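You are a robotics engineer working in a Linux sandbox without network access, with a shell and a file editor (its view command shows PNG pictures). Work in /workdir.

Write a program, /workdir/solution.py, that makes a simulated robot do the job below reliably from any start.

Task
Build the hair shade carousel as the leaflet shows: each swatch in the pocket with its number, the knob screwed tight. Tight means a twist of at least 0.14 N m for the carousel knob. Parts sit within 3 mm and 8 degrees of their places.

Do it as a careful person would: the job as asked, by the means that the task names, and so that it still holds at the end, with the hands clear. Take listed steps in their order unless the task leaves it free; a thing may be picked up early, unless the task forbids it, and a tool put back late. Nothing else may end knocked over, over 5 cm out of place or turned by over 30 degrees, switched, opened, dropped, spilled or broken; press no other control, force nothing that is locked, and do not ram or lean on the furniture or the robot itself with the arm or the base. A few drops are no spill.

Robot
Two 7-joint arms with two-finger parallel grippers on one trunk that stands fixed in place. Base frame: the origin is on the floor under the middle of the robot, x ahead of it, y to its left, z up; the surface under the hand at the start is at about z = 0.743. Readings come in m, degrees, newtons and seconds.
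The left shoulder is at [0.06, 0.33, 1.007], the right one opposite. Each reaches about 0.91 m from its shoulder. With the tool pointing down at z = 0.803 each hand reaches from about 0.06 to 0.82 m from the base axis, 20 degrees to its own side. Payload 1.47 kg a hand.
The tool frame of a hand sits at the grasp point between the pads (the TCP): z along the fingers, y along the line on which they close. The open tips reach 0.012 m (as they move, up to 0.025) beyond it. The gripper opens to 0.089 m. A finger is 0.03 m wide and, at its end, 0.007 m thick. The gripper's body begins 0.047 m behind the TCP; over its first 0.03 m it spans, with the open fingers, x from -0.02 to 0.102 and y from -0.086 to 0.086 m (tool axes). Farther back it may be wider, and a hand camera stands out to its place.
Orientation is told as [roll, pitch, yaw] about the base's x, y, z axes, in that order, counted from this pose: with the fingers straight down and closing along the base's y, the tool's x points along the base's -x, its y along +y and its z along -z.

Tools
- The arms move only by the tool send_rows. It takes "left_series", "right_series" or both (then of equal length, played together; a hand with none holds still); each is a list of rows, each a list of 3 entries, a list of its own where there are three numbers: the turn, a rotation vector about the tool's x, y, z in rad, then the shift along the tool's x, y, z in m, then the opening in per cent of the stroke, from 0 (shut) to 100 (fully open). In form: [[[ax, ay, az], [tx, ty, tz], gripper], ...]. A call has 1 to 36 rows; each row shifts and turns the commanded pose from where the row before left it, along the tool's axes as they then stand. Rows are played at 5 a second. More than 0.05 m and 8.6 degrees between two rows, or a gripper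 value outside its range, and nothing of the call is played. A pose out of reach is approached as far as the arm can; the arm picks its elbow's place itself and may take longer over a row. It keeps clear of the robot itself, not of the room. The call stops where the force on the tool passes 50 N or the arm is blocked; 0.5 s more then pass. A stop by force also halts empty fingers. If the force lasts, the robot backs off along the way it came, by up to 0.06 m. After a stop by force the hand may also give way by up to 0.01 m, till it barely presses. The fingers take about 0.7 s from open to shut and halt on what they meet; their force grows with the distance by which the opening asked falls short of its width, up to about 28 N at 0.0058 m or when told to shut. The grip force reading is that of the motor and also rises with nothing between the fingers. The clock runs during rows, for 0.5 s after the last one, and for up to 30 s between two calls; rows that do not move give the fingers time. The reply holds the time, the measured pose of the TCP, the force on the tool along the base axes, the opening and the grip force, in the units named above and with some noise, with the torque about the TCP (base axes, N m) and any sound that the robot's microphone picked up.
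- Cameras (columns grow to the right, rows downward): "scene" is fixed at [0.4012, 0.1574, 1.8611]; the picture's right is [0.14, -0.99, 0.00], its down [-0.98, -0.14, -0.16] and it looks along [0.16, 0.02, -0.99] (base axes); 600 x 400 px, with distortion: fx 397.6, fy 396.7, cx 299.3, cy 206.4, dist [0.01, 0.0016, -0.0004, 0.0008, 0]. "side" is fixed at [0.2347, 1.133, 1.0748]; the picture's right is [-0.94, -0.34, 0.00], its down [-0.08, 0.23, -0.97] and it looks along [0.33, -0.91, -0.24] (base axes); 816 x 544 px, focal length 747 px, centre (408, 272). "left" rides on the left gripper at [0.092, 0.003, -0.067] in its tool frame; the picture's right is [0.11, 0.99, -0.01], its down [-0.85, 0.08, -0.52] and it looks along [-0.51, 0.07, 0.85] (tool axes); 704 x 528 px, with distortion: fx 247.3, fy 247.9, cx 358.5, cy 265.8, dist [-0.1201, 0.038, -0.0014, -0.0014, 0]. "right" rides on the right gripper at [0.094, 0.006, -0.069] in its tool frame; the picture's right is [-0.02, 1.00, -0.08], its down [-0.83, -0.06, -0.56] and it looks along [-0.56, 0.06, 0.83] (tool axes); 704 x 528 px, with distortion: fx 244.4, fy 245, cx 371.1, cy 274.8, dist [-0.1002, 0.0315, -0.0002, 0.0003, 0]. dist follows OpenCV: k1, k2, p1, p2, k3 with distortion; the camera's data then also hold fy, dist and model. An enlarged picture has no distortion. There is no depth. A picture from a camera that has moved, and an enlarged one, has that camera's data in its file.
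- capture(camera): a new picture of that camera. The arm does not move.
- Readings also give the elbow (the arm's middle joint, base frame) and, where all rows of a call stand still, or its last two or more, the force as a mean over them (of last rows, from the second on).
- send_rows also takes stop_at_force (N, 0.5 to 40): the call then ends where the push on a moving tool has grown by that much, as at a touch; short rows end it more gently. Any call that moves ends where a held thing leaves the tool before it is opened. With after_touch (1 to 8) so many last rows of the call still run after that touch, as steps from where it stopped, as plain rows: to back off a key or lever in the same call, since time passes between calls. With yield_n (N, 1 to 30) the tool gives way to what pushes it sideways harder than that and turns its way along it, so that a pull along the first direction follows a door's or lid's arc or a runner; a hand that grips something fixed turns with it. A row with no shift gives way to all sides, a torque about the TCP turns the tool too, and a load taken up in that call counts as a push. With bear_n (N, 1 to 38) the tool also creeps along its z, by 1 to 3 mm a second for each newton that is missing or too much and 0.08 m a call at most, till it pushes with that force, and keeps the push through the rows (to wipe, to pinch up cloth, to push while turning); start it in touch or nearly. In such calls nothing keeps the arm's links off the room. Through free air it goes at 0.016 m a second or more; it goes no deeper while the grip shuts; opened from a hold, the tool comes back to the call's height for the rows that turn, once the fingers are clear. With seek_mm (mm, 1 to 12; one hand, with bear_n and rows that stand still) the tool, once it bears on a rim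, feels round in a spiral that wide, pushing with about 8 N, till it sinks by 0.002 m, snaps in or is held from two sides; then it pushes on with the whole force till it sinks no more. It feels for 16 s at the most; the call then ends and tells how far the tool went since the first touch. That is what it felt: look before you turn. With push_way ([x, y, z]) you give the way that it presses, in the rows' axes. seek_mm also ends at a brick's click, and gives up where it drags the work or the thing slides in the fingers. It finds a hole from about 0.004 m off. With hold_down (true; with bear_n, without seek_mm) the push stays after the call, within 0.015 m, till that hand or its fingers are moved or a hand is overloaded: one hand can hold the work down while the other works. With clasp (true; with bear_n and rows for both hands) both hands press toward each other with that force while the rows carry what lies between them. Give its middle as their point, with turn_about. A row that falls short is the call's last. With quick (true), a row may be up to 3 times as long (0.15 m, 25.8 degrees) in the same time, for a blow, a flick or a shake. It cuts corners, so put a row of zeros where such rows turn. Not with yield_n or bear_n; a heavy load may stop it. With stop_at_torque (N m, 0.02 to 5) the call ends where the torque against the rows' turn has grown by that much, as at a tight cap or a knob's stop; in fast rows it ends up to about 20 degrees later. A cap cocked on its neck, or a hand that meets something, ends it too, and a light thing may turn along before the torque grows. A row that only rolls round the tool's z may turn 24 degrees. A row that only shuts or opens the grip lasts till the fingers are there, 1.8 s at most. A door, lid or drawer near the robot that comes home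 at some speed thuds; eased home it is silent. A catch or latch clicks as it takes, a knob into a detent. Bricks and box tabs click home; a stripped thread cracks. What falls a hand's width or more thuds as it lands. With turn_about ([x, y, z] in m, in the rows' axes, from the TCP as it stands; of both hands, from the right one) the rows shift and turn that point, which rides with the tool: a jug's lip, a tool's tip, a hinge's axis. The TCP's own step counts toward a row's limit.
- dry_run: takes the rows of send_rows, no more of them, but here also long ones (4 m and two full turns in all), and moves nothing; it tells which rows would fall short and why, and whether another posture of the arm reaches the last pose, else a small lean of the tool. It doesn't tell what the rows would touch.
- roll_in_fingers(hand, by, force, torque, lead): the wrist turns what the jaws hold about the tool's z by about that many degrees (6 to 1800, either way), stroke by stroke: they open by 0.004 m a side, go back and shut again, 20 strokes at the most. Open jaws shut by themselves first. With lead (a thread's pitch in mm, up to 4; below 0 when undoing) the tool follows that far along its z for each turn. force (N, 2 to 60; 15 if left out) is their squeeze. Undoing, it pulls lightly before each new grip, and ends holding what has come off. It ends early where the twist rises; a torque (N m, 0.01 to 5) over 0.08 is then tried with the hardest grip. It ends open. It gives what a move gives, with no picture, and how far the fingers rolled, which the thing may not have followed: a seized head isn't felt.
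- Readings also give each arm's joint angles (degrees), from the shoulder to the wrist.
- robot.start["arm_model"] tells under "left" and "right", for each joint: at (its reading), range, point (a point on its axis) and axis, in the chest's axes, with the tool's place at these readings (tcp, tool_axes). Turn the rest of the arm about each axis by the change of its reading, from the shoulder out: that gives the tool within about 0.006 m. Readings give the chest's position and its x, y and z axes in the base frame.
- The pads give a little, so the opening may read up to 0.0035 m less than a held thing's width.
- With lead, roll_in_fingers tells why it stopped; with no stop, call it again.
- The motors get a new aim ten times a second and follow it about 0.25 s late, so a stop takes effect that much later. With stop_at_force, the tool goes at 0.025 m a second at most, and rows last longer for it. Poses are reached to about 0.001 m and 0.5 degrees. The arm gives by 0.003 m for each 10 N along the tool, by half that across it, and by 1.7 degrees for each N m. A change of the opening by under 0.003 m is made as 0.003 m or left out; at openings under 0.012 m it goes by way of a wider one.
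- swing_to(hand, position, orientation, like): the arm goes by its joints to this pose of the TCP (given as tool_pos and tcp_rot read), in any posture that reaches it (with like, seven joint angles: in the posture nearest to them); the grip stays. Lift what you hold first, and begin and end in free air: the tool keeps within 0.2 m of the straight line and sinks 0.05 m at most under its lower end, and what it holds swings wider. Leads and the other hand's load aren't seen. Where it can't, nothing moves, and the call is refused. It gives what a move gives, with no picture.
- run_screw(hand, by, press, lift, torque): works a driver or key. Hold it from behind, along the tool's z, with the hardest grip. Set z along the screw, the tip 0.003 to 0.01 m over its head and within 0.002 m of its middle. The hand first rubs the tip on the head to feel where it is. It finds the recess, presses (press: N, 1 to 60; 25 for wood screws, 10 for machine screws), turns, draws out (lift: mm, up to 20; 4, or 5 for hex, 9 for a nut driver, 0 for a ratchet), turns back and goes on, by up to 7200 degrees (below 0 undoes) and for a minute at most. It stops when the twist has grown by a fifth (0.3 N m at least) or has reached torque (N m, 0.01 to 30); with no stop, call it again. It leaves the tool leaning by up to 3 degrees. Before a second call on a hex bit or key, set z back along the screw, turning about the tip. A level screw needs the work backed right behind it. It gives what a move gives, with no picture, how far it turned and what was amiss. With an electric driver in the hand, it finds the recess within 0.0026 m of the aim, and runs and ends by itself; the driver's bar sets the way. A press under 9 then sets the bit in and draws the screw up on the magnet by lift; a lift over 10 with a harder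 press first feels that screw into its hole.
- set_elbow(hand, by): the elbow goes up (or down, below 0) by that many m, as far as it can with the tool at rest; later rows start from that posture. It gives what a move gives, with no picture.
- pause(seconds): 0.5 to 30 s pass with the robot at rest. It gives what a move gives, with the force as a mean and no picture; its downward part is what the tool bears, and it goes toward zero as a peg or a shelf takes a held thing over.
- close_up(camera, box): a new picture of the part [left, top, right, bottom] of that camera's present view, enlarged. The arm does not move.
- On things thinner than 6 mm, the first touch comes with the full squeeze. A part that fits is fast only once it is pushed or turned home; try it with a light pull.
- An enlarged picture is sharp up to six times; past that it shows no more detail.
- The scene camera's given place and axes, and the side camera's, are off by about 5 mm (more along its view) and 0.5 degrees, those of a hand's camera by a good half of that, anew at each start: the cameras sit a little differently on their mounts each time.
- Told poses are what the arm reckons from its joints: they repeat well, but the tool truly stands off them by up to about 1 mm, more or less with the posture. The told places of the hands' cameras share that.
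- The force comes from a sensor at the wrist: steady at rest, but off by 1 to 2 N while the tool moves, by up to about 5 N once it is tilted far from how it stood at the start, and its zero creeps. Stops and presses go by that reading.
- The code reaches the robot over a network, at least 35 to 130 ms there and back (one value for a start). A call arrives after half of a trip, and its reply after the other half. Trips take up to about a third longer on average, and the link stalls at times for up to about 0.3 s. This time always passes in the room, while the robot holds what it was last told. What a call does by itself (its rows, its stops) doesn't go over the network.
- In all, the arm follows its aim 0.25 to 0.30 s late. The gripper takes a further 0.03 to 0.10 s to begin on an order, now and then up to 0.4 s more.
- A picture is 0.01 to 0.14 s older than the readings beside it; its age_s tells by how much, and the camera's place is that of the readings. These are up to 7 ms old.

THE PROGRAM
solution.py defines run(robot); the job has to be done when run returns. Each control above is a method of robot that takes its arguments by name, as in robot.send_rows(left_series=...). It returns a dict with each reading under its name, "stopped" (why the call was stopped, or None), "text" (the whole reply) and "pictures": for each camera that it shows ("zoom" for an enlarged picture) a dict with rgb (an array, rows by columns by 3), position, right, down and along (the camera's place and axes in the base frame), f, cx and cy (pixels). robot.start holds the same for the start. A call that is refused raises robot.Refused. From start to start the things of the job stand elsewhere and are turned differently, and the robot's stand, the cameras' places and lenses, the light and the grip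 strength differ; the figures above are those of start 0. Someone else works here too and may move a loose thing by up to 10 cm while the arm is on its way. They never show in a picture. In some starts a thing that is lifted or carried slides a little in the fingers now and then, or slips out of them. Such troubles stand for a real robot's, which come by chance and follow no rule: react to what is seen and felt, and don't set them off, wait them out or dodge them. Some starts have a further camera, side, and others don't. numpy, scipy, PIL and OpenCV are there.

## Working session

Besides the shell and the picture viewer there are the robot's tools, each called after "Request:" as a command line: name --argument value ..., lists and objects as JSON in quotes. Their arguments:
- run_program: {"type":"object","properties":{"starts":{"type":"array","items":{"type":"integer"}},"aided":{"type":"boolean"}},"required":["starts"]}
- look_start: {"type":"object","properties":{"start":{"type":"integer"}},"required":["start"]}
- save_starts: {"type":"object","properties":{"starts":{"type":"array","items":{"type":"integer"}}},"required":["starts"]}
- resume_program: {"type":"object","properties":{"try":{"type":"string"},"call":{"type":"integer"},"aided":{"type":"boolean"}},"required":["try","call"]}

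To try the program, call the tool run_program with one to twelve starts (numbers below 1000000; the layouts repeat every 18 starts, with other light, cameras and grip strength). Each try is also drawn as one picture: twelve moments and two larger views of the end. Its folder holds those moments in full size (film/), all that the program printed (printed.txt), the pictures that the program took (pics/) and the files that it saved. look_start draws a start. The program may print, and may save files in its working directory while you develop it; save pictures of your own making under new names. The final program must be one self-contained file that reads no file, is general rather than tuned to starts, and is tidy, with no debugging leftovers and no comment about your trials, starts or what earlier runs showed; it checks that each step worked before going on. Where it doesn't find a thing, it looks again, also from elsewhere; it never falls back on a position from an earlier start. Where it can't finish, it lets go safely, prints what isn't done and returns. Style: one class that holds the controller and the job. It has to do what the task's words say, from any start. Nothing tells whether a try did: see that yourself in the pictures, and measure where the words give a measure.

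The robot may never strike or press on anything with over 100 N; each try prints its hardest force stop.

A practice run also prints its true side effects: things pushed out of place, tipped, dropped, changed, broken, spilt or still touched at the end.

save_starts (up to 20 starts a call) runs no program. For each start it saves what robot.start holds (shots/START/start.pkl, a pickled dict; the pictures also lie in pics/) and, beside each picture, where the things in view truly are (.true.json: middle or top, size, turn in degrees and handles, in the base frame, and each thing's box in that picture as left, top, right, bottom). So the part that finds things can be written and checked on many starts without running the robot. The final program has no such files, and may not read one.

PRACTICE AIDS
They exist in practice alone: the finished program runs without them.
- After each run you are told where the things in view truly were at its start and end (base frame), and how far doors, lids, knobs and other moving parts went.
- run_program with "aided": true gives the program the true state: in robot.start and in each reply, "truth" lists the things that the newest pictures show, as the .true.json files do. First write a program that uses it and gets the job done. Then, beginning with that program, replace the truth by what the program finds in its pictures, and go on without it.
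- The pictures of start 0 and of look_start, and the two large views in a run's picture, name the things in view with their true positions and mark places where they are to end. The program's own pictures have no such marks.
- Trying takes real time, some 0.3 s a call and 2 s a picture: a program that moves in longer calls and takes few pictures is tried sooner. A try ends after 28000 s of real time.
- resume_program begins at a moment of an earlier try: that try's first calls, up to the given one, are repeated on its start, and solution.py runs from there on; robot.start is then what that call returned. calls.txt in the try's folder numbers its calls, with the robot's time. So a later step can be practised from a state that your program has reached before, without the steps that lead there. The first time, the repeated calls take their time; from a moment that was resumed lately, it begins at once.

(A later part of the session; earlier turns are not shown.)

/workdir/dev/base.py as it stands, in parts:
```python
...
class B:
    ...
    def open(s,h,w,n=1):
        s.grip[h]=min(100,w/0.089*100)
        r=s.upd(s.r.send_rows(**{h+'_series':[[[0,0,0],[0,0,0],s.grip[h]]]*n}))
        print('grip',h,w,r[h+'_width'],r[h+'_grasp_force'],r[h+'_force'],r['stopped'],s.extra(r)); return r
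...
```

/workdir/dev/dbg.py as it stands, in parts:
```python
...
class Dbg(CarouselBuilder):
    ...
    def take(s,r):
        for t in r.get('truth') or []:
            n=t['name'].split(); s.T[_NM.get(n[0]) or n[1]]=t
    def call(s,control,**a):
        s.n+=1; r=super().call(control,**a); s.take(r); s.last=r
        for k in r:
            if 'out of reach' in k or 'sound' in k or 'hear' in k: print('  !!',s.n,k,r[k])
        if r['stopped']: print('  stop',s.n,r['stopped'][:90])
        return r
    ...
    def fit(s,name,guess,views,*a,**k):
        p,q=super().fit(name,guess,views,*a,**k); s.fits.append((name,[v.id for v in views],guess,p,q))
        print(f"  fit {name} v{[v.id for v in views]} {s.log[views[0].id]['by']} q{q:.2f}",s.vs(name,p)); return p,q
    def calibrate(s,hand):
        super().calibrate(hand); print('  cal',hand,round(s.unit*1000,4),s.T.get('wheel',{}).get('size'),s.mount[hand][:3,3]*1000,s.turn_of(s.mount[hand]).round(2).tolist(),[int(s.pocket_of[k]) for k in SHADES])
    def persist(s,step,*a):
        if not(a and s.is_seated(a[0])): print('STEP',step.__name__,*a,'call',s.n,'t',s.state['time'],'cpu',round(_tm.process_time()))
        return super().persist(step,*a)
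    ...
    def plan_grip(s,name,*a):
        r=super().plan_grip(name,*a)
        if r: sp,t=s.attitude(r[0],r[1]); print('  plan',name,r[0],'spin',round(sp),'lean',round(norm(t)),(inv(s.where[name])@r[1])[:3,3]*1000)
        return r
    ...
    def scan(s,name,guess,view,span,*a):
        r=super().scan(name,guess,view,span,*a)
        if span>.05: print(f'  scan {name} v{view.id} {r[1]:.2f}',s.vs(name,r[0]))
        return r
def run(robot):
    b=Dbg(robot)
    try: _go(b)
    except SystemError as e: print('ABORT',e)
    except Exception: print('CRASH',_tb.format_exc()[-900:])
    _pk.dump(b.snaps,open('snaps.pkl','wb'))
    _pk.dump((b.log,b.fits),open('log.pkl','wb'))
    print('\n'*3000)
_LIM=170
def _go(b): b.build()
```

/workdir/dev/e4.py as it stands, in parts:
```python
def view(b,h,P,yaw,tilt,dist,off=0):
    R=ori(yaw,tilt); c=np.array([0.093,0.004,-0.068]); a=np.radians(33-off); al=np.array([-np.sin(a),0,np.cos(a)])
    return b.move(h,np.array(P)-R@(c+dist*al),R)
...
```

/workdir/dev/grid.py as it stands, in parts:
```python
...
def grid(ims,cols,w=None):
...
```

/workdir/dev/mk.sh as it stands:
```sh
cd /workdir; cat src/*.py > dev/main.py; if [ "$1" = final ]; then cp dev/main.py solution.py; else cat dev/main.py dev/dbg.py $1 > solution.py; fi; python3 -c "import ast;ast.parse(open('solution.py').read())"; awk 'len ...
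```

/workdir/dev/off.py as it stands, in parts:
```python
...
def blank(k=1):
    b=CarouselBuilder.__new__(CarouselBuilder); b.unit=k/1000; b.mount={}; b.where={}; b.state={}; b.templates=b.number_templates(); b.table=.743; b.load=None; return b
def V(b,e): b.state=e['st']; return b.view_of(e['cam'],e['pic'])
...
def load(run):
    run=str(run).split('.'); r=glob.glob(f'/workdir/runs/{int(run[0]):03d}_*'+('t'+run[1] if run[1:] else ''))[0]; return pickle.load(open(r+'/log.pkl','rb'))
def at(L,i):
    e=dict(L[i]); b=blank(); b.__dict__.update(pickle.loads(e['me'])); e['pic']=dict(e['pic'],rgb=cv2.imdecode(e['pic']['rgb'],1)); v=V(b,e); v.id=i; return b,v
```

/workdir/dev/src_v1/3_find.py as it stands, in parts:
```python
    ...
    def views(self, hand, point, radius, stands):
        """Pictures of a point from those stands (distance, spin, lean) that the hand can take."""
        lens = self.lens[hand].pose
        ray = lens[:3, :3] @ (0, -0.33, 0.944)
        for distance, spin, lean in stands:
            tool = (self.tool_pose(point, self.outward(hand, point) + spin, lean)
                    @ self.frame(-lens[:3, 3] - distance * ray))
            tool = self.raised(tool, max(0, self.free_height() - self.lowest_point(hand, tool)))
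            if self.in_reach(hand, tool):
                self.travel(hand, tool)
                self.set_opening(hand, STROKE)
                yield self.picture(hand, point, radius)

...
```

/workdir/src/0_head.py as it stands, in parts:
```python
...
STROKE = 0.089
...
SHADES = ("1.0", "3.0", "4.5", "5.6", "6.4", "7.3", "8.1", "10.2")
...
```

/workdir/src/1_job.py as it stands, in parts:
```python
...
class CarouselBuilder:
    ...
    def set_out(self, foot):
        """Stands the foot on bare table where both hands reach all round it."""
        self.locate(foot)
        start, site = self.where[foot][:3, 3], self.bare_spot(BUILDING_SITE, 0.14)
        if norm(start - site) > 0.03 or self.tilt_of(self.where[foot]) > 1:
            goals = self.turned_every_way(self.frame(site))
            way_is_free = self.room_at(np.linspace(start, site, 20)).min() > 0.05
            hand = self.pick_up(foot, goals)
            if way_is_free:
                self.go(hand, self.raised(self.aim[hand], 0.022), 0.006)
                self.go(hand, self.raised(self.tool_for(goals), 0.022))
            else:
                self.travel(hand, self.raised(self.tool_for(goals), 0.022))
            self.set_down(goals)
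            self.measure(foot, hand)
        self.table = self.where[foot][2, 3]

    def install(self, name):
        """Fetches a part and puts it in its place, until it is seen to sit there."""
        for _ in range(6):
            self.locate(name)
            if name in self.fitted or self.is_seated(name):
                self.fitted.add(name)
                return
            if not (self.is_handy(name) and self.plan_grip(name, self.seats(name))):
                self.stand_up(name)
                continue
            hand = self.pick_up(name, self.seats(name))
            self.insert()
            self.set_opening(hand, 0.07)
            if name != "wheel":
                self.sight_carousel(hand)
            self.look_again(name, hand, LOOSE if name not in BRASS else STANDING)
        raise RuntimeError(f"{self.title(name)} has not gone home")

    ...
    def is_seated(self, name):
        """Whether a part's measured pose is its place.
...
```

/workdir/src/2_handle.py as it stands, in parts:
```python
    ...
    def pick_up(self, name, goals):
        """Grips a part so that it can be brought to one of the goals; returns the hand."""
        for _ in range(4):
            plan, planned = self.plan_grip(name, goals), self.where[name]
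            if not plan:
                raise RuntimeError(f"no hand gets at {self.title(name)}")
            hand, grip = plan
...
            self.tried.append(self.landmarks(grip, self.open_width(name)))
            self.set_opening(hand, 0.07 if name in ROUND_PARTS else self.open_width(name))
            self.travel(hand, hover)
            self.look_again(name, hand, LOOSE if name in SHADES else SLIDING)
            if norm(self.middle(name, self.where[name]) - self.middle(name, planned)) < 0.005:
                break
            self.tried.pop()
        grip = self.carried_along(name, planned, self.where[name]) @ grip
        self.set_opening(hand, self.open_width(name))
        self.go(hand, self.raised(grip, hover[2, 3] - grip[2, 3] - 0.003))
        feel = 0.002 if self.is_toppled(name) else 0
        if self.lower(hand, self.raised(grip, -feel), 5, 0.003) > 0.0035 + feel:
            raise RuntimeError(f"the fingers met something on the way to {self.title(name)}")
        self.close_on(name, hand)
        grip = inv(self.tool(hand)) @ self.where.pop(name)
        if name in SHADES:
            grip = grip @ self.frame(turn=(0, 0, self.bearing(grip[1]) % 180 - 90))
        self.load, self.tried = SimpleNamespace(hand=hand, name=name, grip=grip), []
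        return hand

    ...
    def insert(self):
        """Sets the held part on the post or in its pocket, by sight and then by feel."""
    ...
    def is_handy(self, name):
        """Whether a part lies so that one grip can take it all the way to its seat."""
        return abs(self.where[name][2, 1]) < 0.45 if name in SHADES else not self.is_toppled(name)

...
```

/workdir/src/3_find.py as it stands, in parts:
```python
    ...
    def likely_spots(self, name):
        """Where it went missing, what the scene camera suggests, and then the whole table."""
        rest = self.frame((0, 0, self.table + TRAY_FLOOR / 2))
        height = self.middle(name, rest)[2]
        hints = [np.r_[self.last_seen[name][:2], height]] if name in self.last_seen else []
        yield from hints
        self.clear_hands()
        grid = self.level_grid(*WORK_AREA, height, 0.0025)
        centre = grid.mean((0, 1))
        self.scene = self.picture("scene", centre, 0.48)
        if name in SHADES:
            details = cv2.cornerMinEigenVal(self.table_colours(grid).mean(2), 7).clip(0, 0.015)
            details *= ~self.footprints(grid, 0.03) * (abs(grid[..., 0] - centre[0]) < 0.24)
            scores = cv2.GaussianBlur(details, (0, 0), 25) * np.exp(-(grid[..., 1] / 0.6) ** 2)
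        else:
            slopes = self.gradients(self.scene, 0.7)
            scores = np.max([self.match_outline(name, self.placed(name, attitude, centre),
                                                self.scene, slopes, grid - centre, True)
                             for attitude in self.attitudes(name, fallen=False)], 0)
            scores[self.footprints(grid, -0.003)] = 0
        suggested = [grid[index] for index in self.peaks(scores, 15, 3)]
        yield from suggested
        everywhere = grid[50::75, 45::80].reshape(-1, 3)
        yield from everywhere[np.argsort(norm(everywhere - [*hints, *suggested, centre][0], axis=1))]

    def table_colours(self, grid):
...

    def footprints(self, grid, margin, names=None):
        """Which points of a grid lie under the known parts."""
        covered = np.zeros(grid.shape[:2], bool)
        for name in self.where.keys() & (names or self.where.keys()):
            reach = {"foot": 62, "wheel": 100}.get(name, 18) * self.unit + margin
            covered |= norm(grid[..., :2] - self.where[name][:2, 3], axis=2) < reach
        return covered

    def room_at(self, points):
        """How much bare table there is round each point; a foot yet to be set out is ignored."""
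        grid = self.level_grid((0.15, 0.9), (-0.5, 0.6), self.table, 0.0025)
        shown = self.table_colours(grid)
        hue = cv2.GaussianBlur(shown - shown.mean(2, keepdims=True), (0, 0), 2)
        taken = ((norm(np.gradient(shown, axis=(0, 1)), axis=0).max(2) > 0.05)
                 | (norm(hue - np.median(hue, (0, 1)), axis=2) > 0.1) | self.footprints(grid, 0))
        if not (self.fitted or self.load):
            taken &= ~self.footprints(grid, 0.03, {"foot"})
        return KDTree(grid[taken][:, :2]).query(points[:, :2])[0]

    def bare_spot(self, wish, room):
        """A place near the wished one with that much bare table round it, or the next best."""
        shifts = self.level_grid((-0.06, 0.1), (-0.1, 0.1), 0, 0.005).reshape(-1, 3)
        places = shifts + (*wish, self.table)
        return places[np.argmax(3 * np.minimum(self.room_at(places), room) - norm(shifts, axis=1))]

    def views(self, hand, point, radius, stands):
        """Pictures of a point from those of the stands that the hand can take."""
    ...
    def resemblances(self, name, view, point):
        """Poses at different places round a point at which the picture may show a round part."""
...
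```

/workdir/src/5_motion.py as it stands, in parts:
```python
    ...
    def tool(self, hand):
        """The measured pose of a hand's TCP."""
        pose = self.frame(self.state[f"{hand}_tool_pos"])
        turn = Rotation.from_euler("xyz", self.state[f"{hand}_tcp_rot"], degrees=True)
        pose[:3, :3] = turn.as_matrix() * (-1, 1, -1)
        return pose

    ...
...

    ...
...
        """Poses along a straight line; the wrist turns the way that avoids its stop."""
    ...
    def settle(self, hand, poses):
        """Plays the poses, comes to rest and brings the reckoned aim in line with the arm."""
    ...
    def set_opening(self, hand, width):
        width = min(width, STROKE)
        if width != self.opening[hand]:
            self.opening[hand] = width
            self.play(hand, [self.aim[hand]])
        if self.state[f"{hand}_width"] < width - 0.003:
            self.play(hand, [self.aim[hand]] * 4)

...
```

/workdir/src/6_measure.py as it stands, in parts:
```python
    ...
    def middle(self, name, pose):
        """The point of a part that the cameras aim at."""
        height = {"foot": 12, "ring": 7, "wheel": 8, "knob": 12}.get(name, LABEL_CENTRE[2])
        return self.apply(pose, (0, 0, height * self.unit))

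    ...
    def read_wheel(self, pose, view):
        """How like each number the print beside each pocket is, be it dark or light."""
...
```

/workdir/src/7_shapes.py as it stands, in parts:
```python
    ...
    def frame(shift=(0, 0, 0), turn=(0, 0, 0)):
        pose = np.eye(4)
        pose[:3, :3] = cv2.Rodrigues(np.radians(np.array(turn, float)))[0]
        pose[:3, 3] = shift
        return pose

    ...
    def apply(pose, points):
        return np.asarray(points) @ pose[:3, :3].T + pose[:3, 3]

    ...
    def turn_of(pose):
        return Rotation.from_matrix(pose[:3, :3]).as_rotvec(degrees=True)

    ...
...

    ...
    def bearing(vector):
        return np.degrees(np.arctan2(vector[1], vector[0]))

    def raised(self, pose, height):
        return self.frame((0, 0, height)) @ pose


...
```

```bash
                            5 if name in SHADES else 2))
        if len(views) < 2:
            raise RuntimeError(f"{self.title(name)} is too far away")
        pose, agreement, view = self.best_fit(name, point, views, fallen=False)
        if agreement < 0.9 or name == "knob":
            other = self.best_fit(name, point, views, fallen=True)
            if other[1] > agreement + 0.06:
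                pose, agreement, view = other
        self.note(name, pose if self.is_shown(name, pose, view, agreement) else None, views)

    def best_fit(self, name, point, views, fallen):
        """Tries a part's attitudes near a point; returns pose, agreement and the clearest view."""
        trials = []
        for attitude in self.attitudes(name, fallen):
            scans = [(*self.scan(name, self.placed(name, attitude, point), view, 0.02), view)
                     for view in views]
            trials.append(sorted(scans, key=lambda scan: -scan[1])[:2])
        fits = []
        for trial in sorted(trials, key=lambda pair: -pair[0][1] - pair[1][1])[:8 if fallen else 2]:
            poses, _, pair = zip(*trial)
            middle = self.triangulate(pair, [self.middle(name, pose) for pose in poses])
            fits.append((*self.fit(name, self.placed(name, poses[0], middle), pair,
                                   LOOSE if fallen else STANDING,
                                   0.0015 if name in SHADES else 0.005), pair[0]))
        return max(fits, key=lambda fit: fit[1])

    def triangulate(self, views, points):
        """Where the lines of sight to a point in each of the views come closest."""
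        rays = [point - self.eye(view)[:3, 3] for view, point in zip(views, points)]
        across = [1.001 * np.eye(3) - np.outer(ray, ray) / (ray @ ray) for ray in rays]
        return np.linalg.solve(sum(across), sum(map(np.matmul, across, points)))

    def note(self, name, pose, views):
        """Notes a measured pose; what is fitted to the carousel goes along with it."""
        if pose is None:
            raise RuntimeError(f"{self.title(name)} is not where it was expected")
        if name == "wheel":
            pose = self.turned_as_printed(pose, views)
        elif name in ROUND_PARTS and self.tilt_of(pose) < 3:
            pose = self.frame(pose[:3, 3])
        self.where[name] = pose
        if name == self.carousel():
            for part in self.fitted | {"foot"}:
                if part in SHADES:
                    self.where[part] = self.seats(part)[0]
                else:
                    self.where[part][:2, 3] = pose[:2, 3]

    def forget(self, name):
        if name in self.where:
            self.last_seen[name] = self.middle(name, self.where.pop(name))
        self.fitted.discard(name)

    def calibrate(self, hand):
        """Measures how a hand's camera sits on its mount, from pictures all round the wheel."""
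        first = not self.pocket_of
        views = list(self.views(hand, self.middle("wheel", self.where["wheel"]), 0.13, EVERY_SPIN))
        pose, agreement = self.where["wheel"], 0
        if len(views) >= 3:
            pose = self.scan("wheel", pose, views[0], 0.016)[0]
            slack = (0.01, 0.01, 0.01, 0.5, 0.5, 5, 0.04 if first else 0.003,
                     0.003, 0.003, 0.004, 0.4, 0.4, 0.4)
            for reach in (0.012, 0.004):
                pose, agreement = self.fit("wheel", pose, views, slack, reach)
        if agreement < 0.6:
            self.mount.pop(hand, None)
            if first:
                self.unit = 0.001
            raise RuntimeError(f"the {hand} camera does not make out the wheel")
        if first:
            likeness = np.max([self.read_wheel(pose, view) for view in views], 0)
            self.pocket_of = {SHADES[shade]: pocket for pocket, shade
                              in zip(*linear_sum_assignment(likeness, maximize=True))}
        self.note("wheel", pose, views)

    def turned_as_printed(self, pose, views):
        """The wheel's pose, turned by whole pockets if its legible numbers ask for that."""
        legible = sum(np.maximum(self.read_wheel(pose, view) - 0.65, 0) ** 2 for view in views)
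        turn = max(range(8), key=lambda turn: 0.015 * (turn == 0) + sum(
            legible[(self.pocket_of[shade] + turn) % 8, index]
            for index, shade in enumerate(SHADES)))
        return pose @ self.frame(turn=(0, 0, 45 * turn))

    def carousel(self):
        """The part by which the carousel is recognised from above."""
        return "wheel" if "wheel" in self.fitted else "foot"

    def find_carousel(self, hand):
        """Looks for the carousel from above, also beside its last place; tells if it shows."""
        name = self.carousel()
        for view in self.views(hand, self.middle(name, self.where[name]), 0.17, FROM_ABOVE):
            pose = self.track(name, self.where[name], view, SLIDING, 0.12)
            if pose is not None:
                self.note(name, pose, [view])
                return True
        return False

    def sight_carousel(self, hand):
        """Measures the carousel, if possible with the hand where it is."""
        name = self.carousel()
        view = self.picture(hand, self.middle(name, self.where[name]), self.view_radius(name))
        pose = self.track(name, self.where[name], view, LOOSE if name == "wheel" else STANDING)
        if pose is not None or not self.find_carousel(hand):
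            self.note(name, pose, [view])

    def sight_load(self):
        """Measures how the held part sits in the fingers."""
        load = self.load
        tool = self.tool(load.hand)
        guess = tool @ load.grip
        view = self.picture(load.hand, self.middle(load.name, guess), self.view_radius(load.name))
        slack = LOOSE if load.name in SHADES else (0.005, 0.003, 0.005, 0.2, 1.5, 8)
        pose = self.track(load.name, guess, view, slack, anchor=tool)
        if pose is None:
            raise RuntimeError(f"{self.title(load.name)} has shifted in the fingers")
        load.grip = inv(tool) @ pose
E
python3 - <<'E'
import sys; sys.path.insert(0,'dev'); from rep import *
rep("from itertools import product\n","from contextlib import suppress\nfrom itertools import islice, product\n")
rep("from scipy.spatial.transform","from scipy.spatial import KDTree\nfrom scipy.spatial.transform")
rep('''STROKE = 0.089
MAX_SPIN = 150
WORK_AREA = ((0.22, 0.90), (-0.55, 0.85))
''','''STROKE = 0.089
EMPTY_GRIP = 0.003
MAX_SPIN = 150
MAX_LEAN = 53
UP = np.array([0, 0, 1.0])
WORK_AREA = ((0.22, 0.90), (-0.55, 0.85))
BUILDING_SITE = (0.41, 0.12)            # where both hands reach well from above
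LAY_BY = (0.39, -0.12)                  # where they can also lean far over
''')
rep('''    ((0.045, -0.030, -0.110), (0.106, 0.030, -0.055)),
''','''    ((0.045, -0.030, -0.110), (0.106, 0.030, -0.055)),
    ((-0.125, -0.060, -0.310), (0.125, 0.060, -0.200)),
''')
rep('''LABEL_HALF_SIZE = (10.0, 7.04)
''','''LABEL_HALF_SIZE = (10.0, 7.04)

# How a fallen part may lie: the step between the ways it points, its tilts and its own spins.
ATTITUDES = {
    "foot": (90, (8,), (0,)),
    "ring": (30, (25, 55, 90), (0,)),
    "wheel": (60, (12, 26), range(0, 45, 5)),
    "knob": (30, (25, 60, 90, 120, 175), (0,)),
    "swatch": (15, (25, 50, 70, 90, 110), range(0, 180, 20)),
}
# Where a fallen part can be held: how far along its axis, how far the pads may reach under the
# axis there, and how poor a hold it is.
HOLDS = {
    "ring": ((5, 10, 0),),
    "knob": ((11, 8, 0), (6, 5, 1)),
    "swatch": ((28, 4.7, 0), (60, 4.7, 0.5), (33, 4.7, 0.5), (53, 4.7, 1), (67, 4.7, 1)),
}
''')
method('attitude','''
    def attitude(self, hand, tool):
        """The tool's spin, counted from having its camera outward, and its tilt from upright."""
        tilt = self.turn_between(-UP, tool[:3, 2])
        heading = self.bearing((self.frame(turn=-tilt) @ tool)[:3, 0])
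        return (heading - self.outward(hand, tool[:3, 3]) + 180) % 360 - 180, tilt
''')
method('in_reach','''
    def in_reach(self, hand, tool):
        """Whether the wrist is neither too far out, too near the body nor too twisted."""
        x, y, z = self.apply(inv(tool), SHOULDER[hand])
        span = np.hypot(np.hypot(x, y) - 0.076, z + 0.247)
        return (0.2 < span < 0.638 and self.apply(tool, (0, 0, -0.247))[0] > 0.17
                and abs(self.attitude(hand, tool)[0]) <= MAX_SPIN)
''')
method('free_height','''
    def aloft(self, hand, tool, extra=0):
        """The pose, raised if need be until the hand and its load are above all on the table."""
        tops = [self.top_of(*part) for part in self.where.items()]
        height = max([self.table + 0.097] + tops) + 0.015 + extra
        return self.raised(tool, max(0, height - self.lowest_point(hand, tool)))

    def top_of(self, name, pose):
        return self.box_points(self.part_boxes(name, pose))[:, 2].max()
''')
rep('''            top = self.box_points(self.part_boxes(name, planned))[:, 2].max()
            hover = self.raised(grip, max(top + 0.032 - grip[2, 3], 0.04))''','''            hover = self.raised(grip, max(self.top_of(name, planned) + 0.032 - grip[2, 3], 0.04))''')
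rep("def path(self, hand, start, goal, step=0.03):","def path(self, hand, start, goal, step=0.027):")
method('fly','''
    def fly(self, hand, goal):
        start, end = self.aloft(hand, self.aim[hand]), self.aloft(hand, goal)
        across = [self.aloft(hand, pose) for pose in self.path(hand, start, end)]
        self.settle(hand, self.path(hand, self.aim[hand], start, 0.012) + across)
        miss = inv(end) @ self.tool(hand)
        if norm(miss[:3, 3]) > 0.01 or norm(self.turn_of(miss)) > 4:
            self.settle(hand, self.path(hand, self.aim[hand], self.aloft(hand, self.aim[hand], 0.06)))
            high = self.aloft(hand, goal, 0.06)
            turn = Rotation.from_matrix(high[:3, :3] * (-1, 1, -1)).as_euler("xyz", degrees=True)
            self.call("swing_to", hand=hand, position=high[:3, 3].tolist(),
                      orientation=turn.tolist())
            self.aim[hand] = self.tool(hand)
        if end[2, 3] - goal[2, 3] > 0.005 and self.lower(hand, self.raised(goal, 0.003), 6, 0.005):
            raise RuntimeError(f"the {hand} hand met something on its way down")
        if norm(goal[:3, 3] - self.aim[hand][:3, 3]) > 0.001:
            self.go(hand, goal)
''')
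rep('''_width"] < 0.004:''','''_width"] < EMPTY_GRIP:''')
method('gradients','''
    @staticmethod
    def gradients(view, blur):
        """The directions in which brightness and brassiness rise, shortened where it is faint."""
        blur = max(round(2 * blur) / 2, 0.7)
        if blur not in view.slopes:
            slopes = [np.stack(np.gradient(cv2.GaussianBlur(image, (0, 0), blur))[::-1], -1)
                      for image in (view.image.mean(2), view.brass)]
            view.slopes[blur] = np.dstack([
                slope / (norm(slope, axis=2, keepdims=True) + np.float32(2 / blur))
                for slope in slopes])
        return view.slopes[blur]
''')
rep("brass=self.brassiness(image), gripper=gripper, held=held)","brass=self.brassiness(image), paper=image.min(2), slopes={}, gripper=gripper, held=held)")
rep("self.gradients(self.scene, 0.8)","self.gradients(self.scene, 0.7)")
method('is_shown','''
    def is_shown(self, name, pose, view, agreement):
        """Whether a fit is to be believed; a swatch also has to show its own number."""
        if name not in SHADES:
            return agreement > (0.55 if name == "wheel" else 0.7)
        likeness = self.read_print(view, view.paper, [self.label_frame(pose, view)], 1, 1)[0][0]
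        return SHADES[likeness.argmax()] == name and likeness.max() + agreement / 2 > 1.08

    def label_frame(self, pose, view):
        """The frame of that label of a swatch which faces the camera."""
        side = 0 if (self.eye(view) - pose)[:3, 3] @ pose[:3, 0] > 0 else 180
        return (pose @ self.frame(turn=(0, 0, side))
                @ self.print_frame(np.array(LABEL_CENTRE) * self.unit))

    def match_label(self, shade, guess, view, span):
        """Shifts a swatch's guessed pose across the line of sight to where its number shows."""
        label, eye = self.label_frame(guess, view), self.eye(view)[:3, 3]
        expected = label[:3, 3] - eye
        facing = -label[:3, 2] @ expected / norm(expected)
        if facing < 0.12:
            return guess, 0.0
        play = int(span / (0.7 * self.unit * max(facing, 0.4)))
        grid = self.apply(label, self.print_grid(1, play))
        patch = cv2.GaussianBlur(self.sample(view.paper, self.project(view, grid)), (0, 0), 0.6)
        template = self.templates[SHADES.index(shade)].reshape(19, 27)
        likeness = cv2.matchTemplate(patch, template, cv2.TM_CCOEFF_NORMED)
        row, column = np.unravel_index(likeness.argmax(), likeness.shape)
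        seen = grid[row + 9, column + 13] - eye
        return self.frame(seen * norm(expected) / norm(seen) - expected) @ guess, likeness.max()
''')
method('read_print','''
    def print_grid(self, size, play):
        """The samples of a number's pattern in its own frame, with so many more on every side."""
        x, y = np.meshgrid(np.arange(-13 - play, 14 + play), np.arange(-9 - play, 10 + play))
        return np.stack([x, y, 0 * x], -1) * 0.7 * size * self.unit

    def read_print(self, view, grey, frames, size, play):
        """How like each number the print is in each frame, and where in the frame it fits best."""
        grid = self.print_grid(size, play)
        patches = self.sample(grey, self.project(view, [self.apply(at, grid) for at in frames]))
        patches = ndimage.gaussian_filter(patches, (0, 0.6, 0.6))
        windows = sliding_window_view(patches, (19, 27), (1, 2)).reshape(len(frames), -1, 19 * 27)
        spread = (windows.std(2, keepdims=True) + 0.5) * np.sqrt(19 * 27)
        likeness = windows @ self.templates.T / spread
        row, column = np.divmod(likeness.argmax(1), 2 * play + 1)
        return likeness.max(1), grid[row + 9, column + 13]
''')
method('spot_labels','''
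    def spot_labels(self, view, point, attitudes):
        """Looks for labels level with a point; returns a likely pose for each missing swatch."""
        eye = self.eye(view)[:3, 3]
        grid = self.level_grid(*(point[:2, None] + (-0.22, 0.22)), point[2], 0.7 * self.unit)
        pixels = self.project(view, grid)
        ink = cv2.morphologyEx(self.sample(view.paper, pixels), cv2.MORPH_BLACKHAT, np.ones((7, 7)))
        ink = cv2.GaussianBlur(ink ** 2 * self.in_picture(view, pixels), (0, 0), 7.5)
        label = self.print_frame(np.array(LABEL_CENTRE) * self.unit)
        prints = np.array(attitudes) @ self.print_frame((0, 0, 0))
        found = {}
        for index in self.peaks(ink, 9, 70):
            way = (eye - grid[index]) / norm(eye - grid[index])
            frames = self.frame(grid[index]) @ prints[prints[:, :3, 2] @ way > 0.2]
            if not len(frames):
                continue
            likeness, shifts = self.read_print(view, view.paper, frames, 1, 6)
            best = np.unravel_index(likeness.argmax(), likeness.shape)
            shade = SHADES[best[1]]
            if shade not in self.where and likeness[best] > found.get(shade, (0.58,))[0]:
                found[shade] = (likeness[best],
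                                frames[best[0]] @ self.frame(shifts[best]) @ inv(label))
        return {shade: pose for shade, (_, pose) in found.items()}
''')
rep('''            radius, top = PROFILES[name][-1]
            if eye[2] > top:
                found.append(self.arc(BORE_RADIUS if name == "ring" else radius, top, 36, 0))
''','''            radius, top = PROFILES[name][-1]
            if eye[2] > top:
                found.append(self.arc(BORE_RADIUS if name == "ring" else radius, top, 36, 0))
            elif eye[2] < 0:
                found.append(self.arc(BORE_RADIUS if name == "ring" else 4.2, 0, 36, 0))
''')
rep('''    @staticmethod
    def bearing(vector):''','''    @staticmethod
    def tilt_of(pose):
        return np.degrees(np.arccos(np.clip(pose[2, 2], -1, 1)))

    @staticmethod
    def bearing(vector):''')
E
sh dev/mk.sh
```

```text
('foot', 'look_again') 6 [0.94, 0.94, 0.95, 0.97, 0.97, 0.99] 0.96
('foot', 'measure') 12 [0.88, 0.89, 0.89, 0.9, 0.91, 0.93] 0.935
('foot', 'sight_carousel') 12 [0.9, 0.91, 0.92, 0.92, 0.92, 0.94] 0.94
('foot', 'sight_load') 6 [0.87, 0.88, 0.91, 0.91, 0.91, 0.92] 0.91
('knob', 'look_again') 10 [0.99, 0.99, 1.0, 1.0, 1.0, 1.0] 1.0
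('knob', 'measure') 10 [0.97, 0.99, 0.99, 0.99, 0.99, 1.0] 0.995
('knob', 'sight_load') 5 [0.88, 0.93, 0.93, 0.94, 0.95] 0.93
('ring', 'look_again') 14 [0.34, 0.96, 0.97, 0.97, 0.97, 0.98] 0.99
('ring', 'measure') 7 [0.99, 0.99, 0.99, 0.99, 0.99, 0.99] 0.99
('ring', 'sight_load') 6 [0.93, 0.98, 0.99, 0.99, 1.0, 1.0] 0.99
('sw', 'inspect') 47 [0.53, 0.56, 0.67, 0.67, 0.67, 0.75] 0.98
('sw', 'look_again') 89 [0.0, 0.34, 0.38, 0.64, 0.92, 0.92] 0.99
('sw', 'sight_load') 45 [0.97, 0.97, 0.98, 0.98, 0.98, 0.98] 0.99
('sw', 'survey_swatches') 73 [0.0, 0.0, 0.4, 0.42, 0.43, 0.52] 0.91
('wheel', 'calibrate') 22 [0.83, 0.83, 0.84, 0.84, 0.84, 0.84] 0.85
('wheel', 'look_again') 6 [0.83, 0.83, 0.83, 0.84, 0.87, 0.88] 0.835
('wheel', 'measure') 20 [0.42, 0.43, 0.43, 0.44, 0.45, 0.45] 0.46
('wheel', 'measure_carousel') 8 [0.82, 0.83, 0.84, 0.88, 0.89, 0.89] 0.885
('wheel', 'sight_carousel') 103 [0.3, 0.74, 0.77, 0.8, 0.81, 0.82] 0.89
('wheel', 'sight_load') 5 [0.78, 0.8, 0.83, 0.86, 0.86] 0.83
src/3_find.py: 38 too long
src/5_motion.py: 114 too long
1585 dev/main.py
```

```bash
cd /workdir && python3 - <<'E'
import sys; sys.path.insert(0,'dev'); from rep import *
rep('''        grip = inv(self.tool(hand)) @ self.where.pop(name)
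        if name in SHADES:
            grip = grip @ self.frame(turn=(0, 0, self.bearing(grip[1]) % 180 - 90))
''','''        grip = inv(self.tool(hand)) @ self.where[name]
        if name in SHADES and self.is_handy(name):      # the pads turn it square to themselves
            grip = grip @ self.frame(turn=(0, 0, self.bearing(grip[1]) % 180 - 90))
        del self.where[name]
''')
rep('(0.55 if name == "wheel" else 0.7)','(0.6 if name == "wheel" else 0.7)')
rep('''                    self.set_opening(hand, 0.07)
                yield''','''                    self.set_opening(hand, STROKE)
                yield''')
rep('''        everywhere = grid[50::75, 45::80].reshape(-1, 3)
        yield from everywhere[np.argsort(norm(everywhere - [*hints, *suggested, centre][0], axis=1))]
''','''        likeliest = [*hints, *suggested, centre][0]
        yield from sorted(grid[50::75, 45::80].reshape(-1, 3), key=lambda at: norm(at - likeliest))
''')
rep('''            self.settle(hand, self.path(hand, self.aim[hand], self.aloft(hand, self.aim[hand], 0.06)))
''','''            self.settle(hand, self.path(hand, self.aim[hand], self.raised(self.aim[hand], 0.06)))
''')
rep('''    def room_at(self, points):
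        """How much bare table there is round each point; a foot yet to be set out is ignored."""''','''    def room_at(self, points, ignored):
        """How much bare table there is round each of the points, if some parts are ignored."""''')
rep('''        if not (self.fitted or self.load):
            taken &= ~self.footprints(grid, 0.03, {"foot"})
''','''        taken &= ~self.footprints(grid, 0.03, ignored)
''')
rep('''> 0.1) | self.footprints(grid, 0))
''','''> 0.1)
                 | self.footprints(grid, 0, self.where))
''')
rep("def bare_spot(self, wish, room):","def bare_spot(self, wish, room, ignored=()):")
rep('''        return places[np.argmax(3 * np.minimum(self.room_at(places), room) - norm(shifts, axis=1))]''','''        merit = 3 * np.minimum(self.room_at(places, ignored), room) - norm(shifts, axis=1)
        return places[merit.argmax()]''')
rep("self.bare_spot(BUILDING_SITE, 0.14)","self.bare_spot(BUILDING_SITE, 0.14, [foot])")
rep("self.room_at(np.linspace(start, site, 20))","self.room_at(np.linspace(start, site, 20), [foot])")
rep("margin, names=None):","margin, names):")
rep("for name in self.where.keys() & (names or self.where.keys()):","for name in names:")
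rep("lie under the known parts","lie under the named parts")
rep('''            details *= ~self.footprints(grid, 0.03) * (abs(grid[..., 0] - centre[0]) < 0.24)
''','''            details[self.footprints(grid, 0.03, self.where) | (abs(grid - centre)[..., 0] > 0.24)] = 0
'''.replace("details[self.footprints(grid, 0.03, self.where) | (abs(grid - centre)[..., 0] > 0.24)] = 0","details[self.footprints(grid, 0.03, self.where)] = 0\n            details[abs(grid - centre)[..., 0] > 0.24] = 0"))
rep("self.footprints(grid, -0.003)]","self.footprints(grid, -0.003, self.where)]")
s=open('dev/dbg.py').read()
s=s.replace("""        print(f"  fit {name} v{[v.id for v in views]} {s.log[views[0].id]['by']} q{q:.2f}",s.vs(name,p)); return p,q
""","""        if _tb.extract_stack()[-2].name!='best_fit': print(f"  fit {name} v{[v.id for v in views]} {s.log[views[0].id]['by']} q{q:.2f}",s.vs(name,p))
        else: s.fits.pop()
        return p,q
    def best_fit(s,name,point,views,fallen):
        r=super().best_fit(name,point,views,fallen); s.fits.append((name,[v.id for v in views],r[0],r[0],r[1]))
        print(f"  fit {name} v{[v.id for v in views]} best{int(fallen)} q{r[1]:.2f}",s.vs(name,r[0])); return r
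    def sight_load(s):
        g=s.load.grip; super().sight_load(); h=s.load.grip; n=s.load.name
        d=(s.middle(n,h)-s.middle(n,g))*1000; t=s.turn_of(h@inv(g))
        if norm(d)>2.5: print('  SLID',n,d,t)
    def play(s,hand,poses,**o):
        if s.load and _DROP.get(s.load.name) and len(poses)>12 and not o:
            k=int(_DROP[s.load.name].pop(0)*(len(poses)-3)); super().play(hand,poses[:k]); print('  FORCED DROP',s.load.name,s.aim[hand][:3,3]*1000)
            s.opening[hand]=.06; super().play(hand,[s.aim[hand]]*5); s.opening[hand]=0; super().play(hand,[s.aim[hand]]*6); return 'the held thing left the tool'
        return super().play(hand,poses,**o)
""")
s=s.replace("s.take(r); s.last=r\n","s.take(r); s.last=r; _CALLS.append((s.n,control,{k:(len(v) if 'series' in k else v) for k,v in a.items()},{k:v for k,v in r.items() if k not in('pictures','text')}))\n")
s=s.replace("if r['stopped']: print","if r['stopped'] and 'as was asked' not in r['stopped']: print")
s=s.replace("""        if span>.05: print(f'  scan {name} v{view.id} {r[1]:.2f}',s.vs(name,r[0]))
""","")
s=s.replace("if not(a and s.is_seated(a[0])):","if not(a and a[0] in s.fitted):")
s=s.replace("        if r: sp,t","        if r and _tb.extract_stack()[-2].name=='pick_up': sp,t")
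s=s.replace("    _pk.dump(b.snaps,","    _pk.dump(_CALLS,open('calls.pkl','wb'))\n    _pk.dump(b.snaps,").replace("_LIM=170","_LIM=190; _CALLS=[]; _DROP={}")
open('dev/dbg.py','w').write(s)
s=open('dev/off.py').read()
s=s.replace("b.load=None;","b.load=None; b.fitted=set(); b.tried=[];")
open('dev/off.py','w').write(s)
E
sh dev/mk.sh; cd dev; cat > t7.py <<'E'
from off import *
L,F=load('16.4'); b,v=at(L,25); t=time.time()
for p in islice(b.resemblances('wheel',v,np.array([.56,.32,.753])),3): print(p[:3,3],b.tilt_of(p),time.time()-t)
b,v1=at(L,26); b,v2=at(L,27)
for f in(0,1):
    t=time.time(); p,q,_=b.best_fit('wheel',b.middle('wheel',b.where['wheel']),[v1,v2],f); print(b.apply(p,(0,0,17*b.unit))*1000,b.tilt_of(p),q,time.time()-t)
L,F=load('16.2')
for n,vs,g,p,q in F:
    if n=='wheel' and vs[0]<91:
        b,v=at(L,vs[0]); r=np.maximum(b.read_wheel(p,v)-.65,0)**2
        s=[sum(r[(b.pocket_of[sh]+t)%8,i] for i,sh in enumerate(SHADES)) for t in range(8)] if b.pocket_of else [0,0]
        print(vs[0],round(s[0],3),round(max(s[1:]),3),end=' | ')
ims=[]
for run in '15 16.1 16.2 16.3 16.5 16.6'.split():
    L,F=load(run); i=[i for i,e in enumerate(L) if e['cam']=='scene']
    b,v=at(L,i[1]); b,_=at(L,i[1]+3); b.scene=v; s=b.bare_spot(BUILDING_SITE,.14,['foot']); w=b.room_at(np.linspace(b.where['foot'][:3,3],s,20),['foot'])
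    b,v=at(L,i[4]); b.scene=v; l=b.bare_spot(LAY_BY,.12); print(run,s,w.min().round(2),w[-1].round(2),l,b.room_at(l[None],()))
E
python3 t7.py
```

```text
1588 dev/main.py
[0.59 0.33 0.74] 0.0 1.8458428382873535
[589.33 329.72 778.91] 0.11424355300425386 0.38223552894211577 1.6238369941711426
[589.57 332.59 785.51] 11.069749877605773 0.8315688161693936 13.880061864852905
2 0 0 | 2 0 0 | 24 0.358 0.029 | 25 0.274 0.028 | 26 0.32 0.033 | 33 0.294 0.03 | 34 0.357 0.036 | 38 0.4 0.033 | 39 0.586 0.028 | 39 0.584 0.028 | 53 0.525 0.026 | 54 0.536 0.027 | 58 0.438 0.022 | 59 0.443 0.02 | 63 0.331 0.033 | 64 0.357 0.032 | 68 0.381 0.038 | 69 0.355 0.036 | 73 0.425 0.028 | 74 0.346 0.023 | 78 0.387 0.027 | 79 0.292 0.01 | 83 0.065 0.0 | 84 0.063 0.0 | 88 0.0 0.0 | 89 0.0 0.0 | 15 [0.4  0.13 0.74] 0.14 0.14 [ 0.35 -0.12  0.74] [0.12]
16.1 [0.41 0.12 0.75] 0.17 0.19 [ 0.35 -0.12  0.75] [0.12]
16.2 [0.43 0.12 0.73] 0.14 0.14 [ 0.39 -0.12  0.73] [0.12]
16.3 [0.41 0.12 0.73] 0.15 0.19 [ 0.36 -0.12  0.73] [0.12]
16.5 [0.46 0.12 0.74] 0.14 0.14 [ 0.43 -0.12  0.74] [0.11]
16.6 [0.41 0.12 0.74] 0.13 0.15 [ 0.35 -0.12  0.74] [0.12]
```

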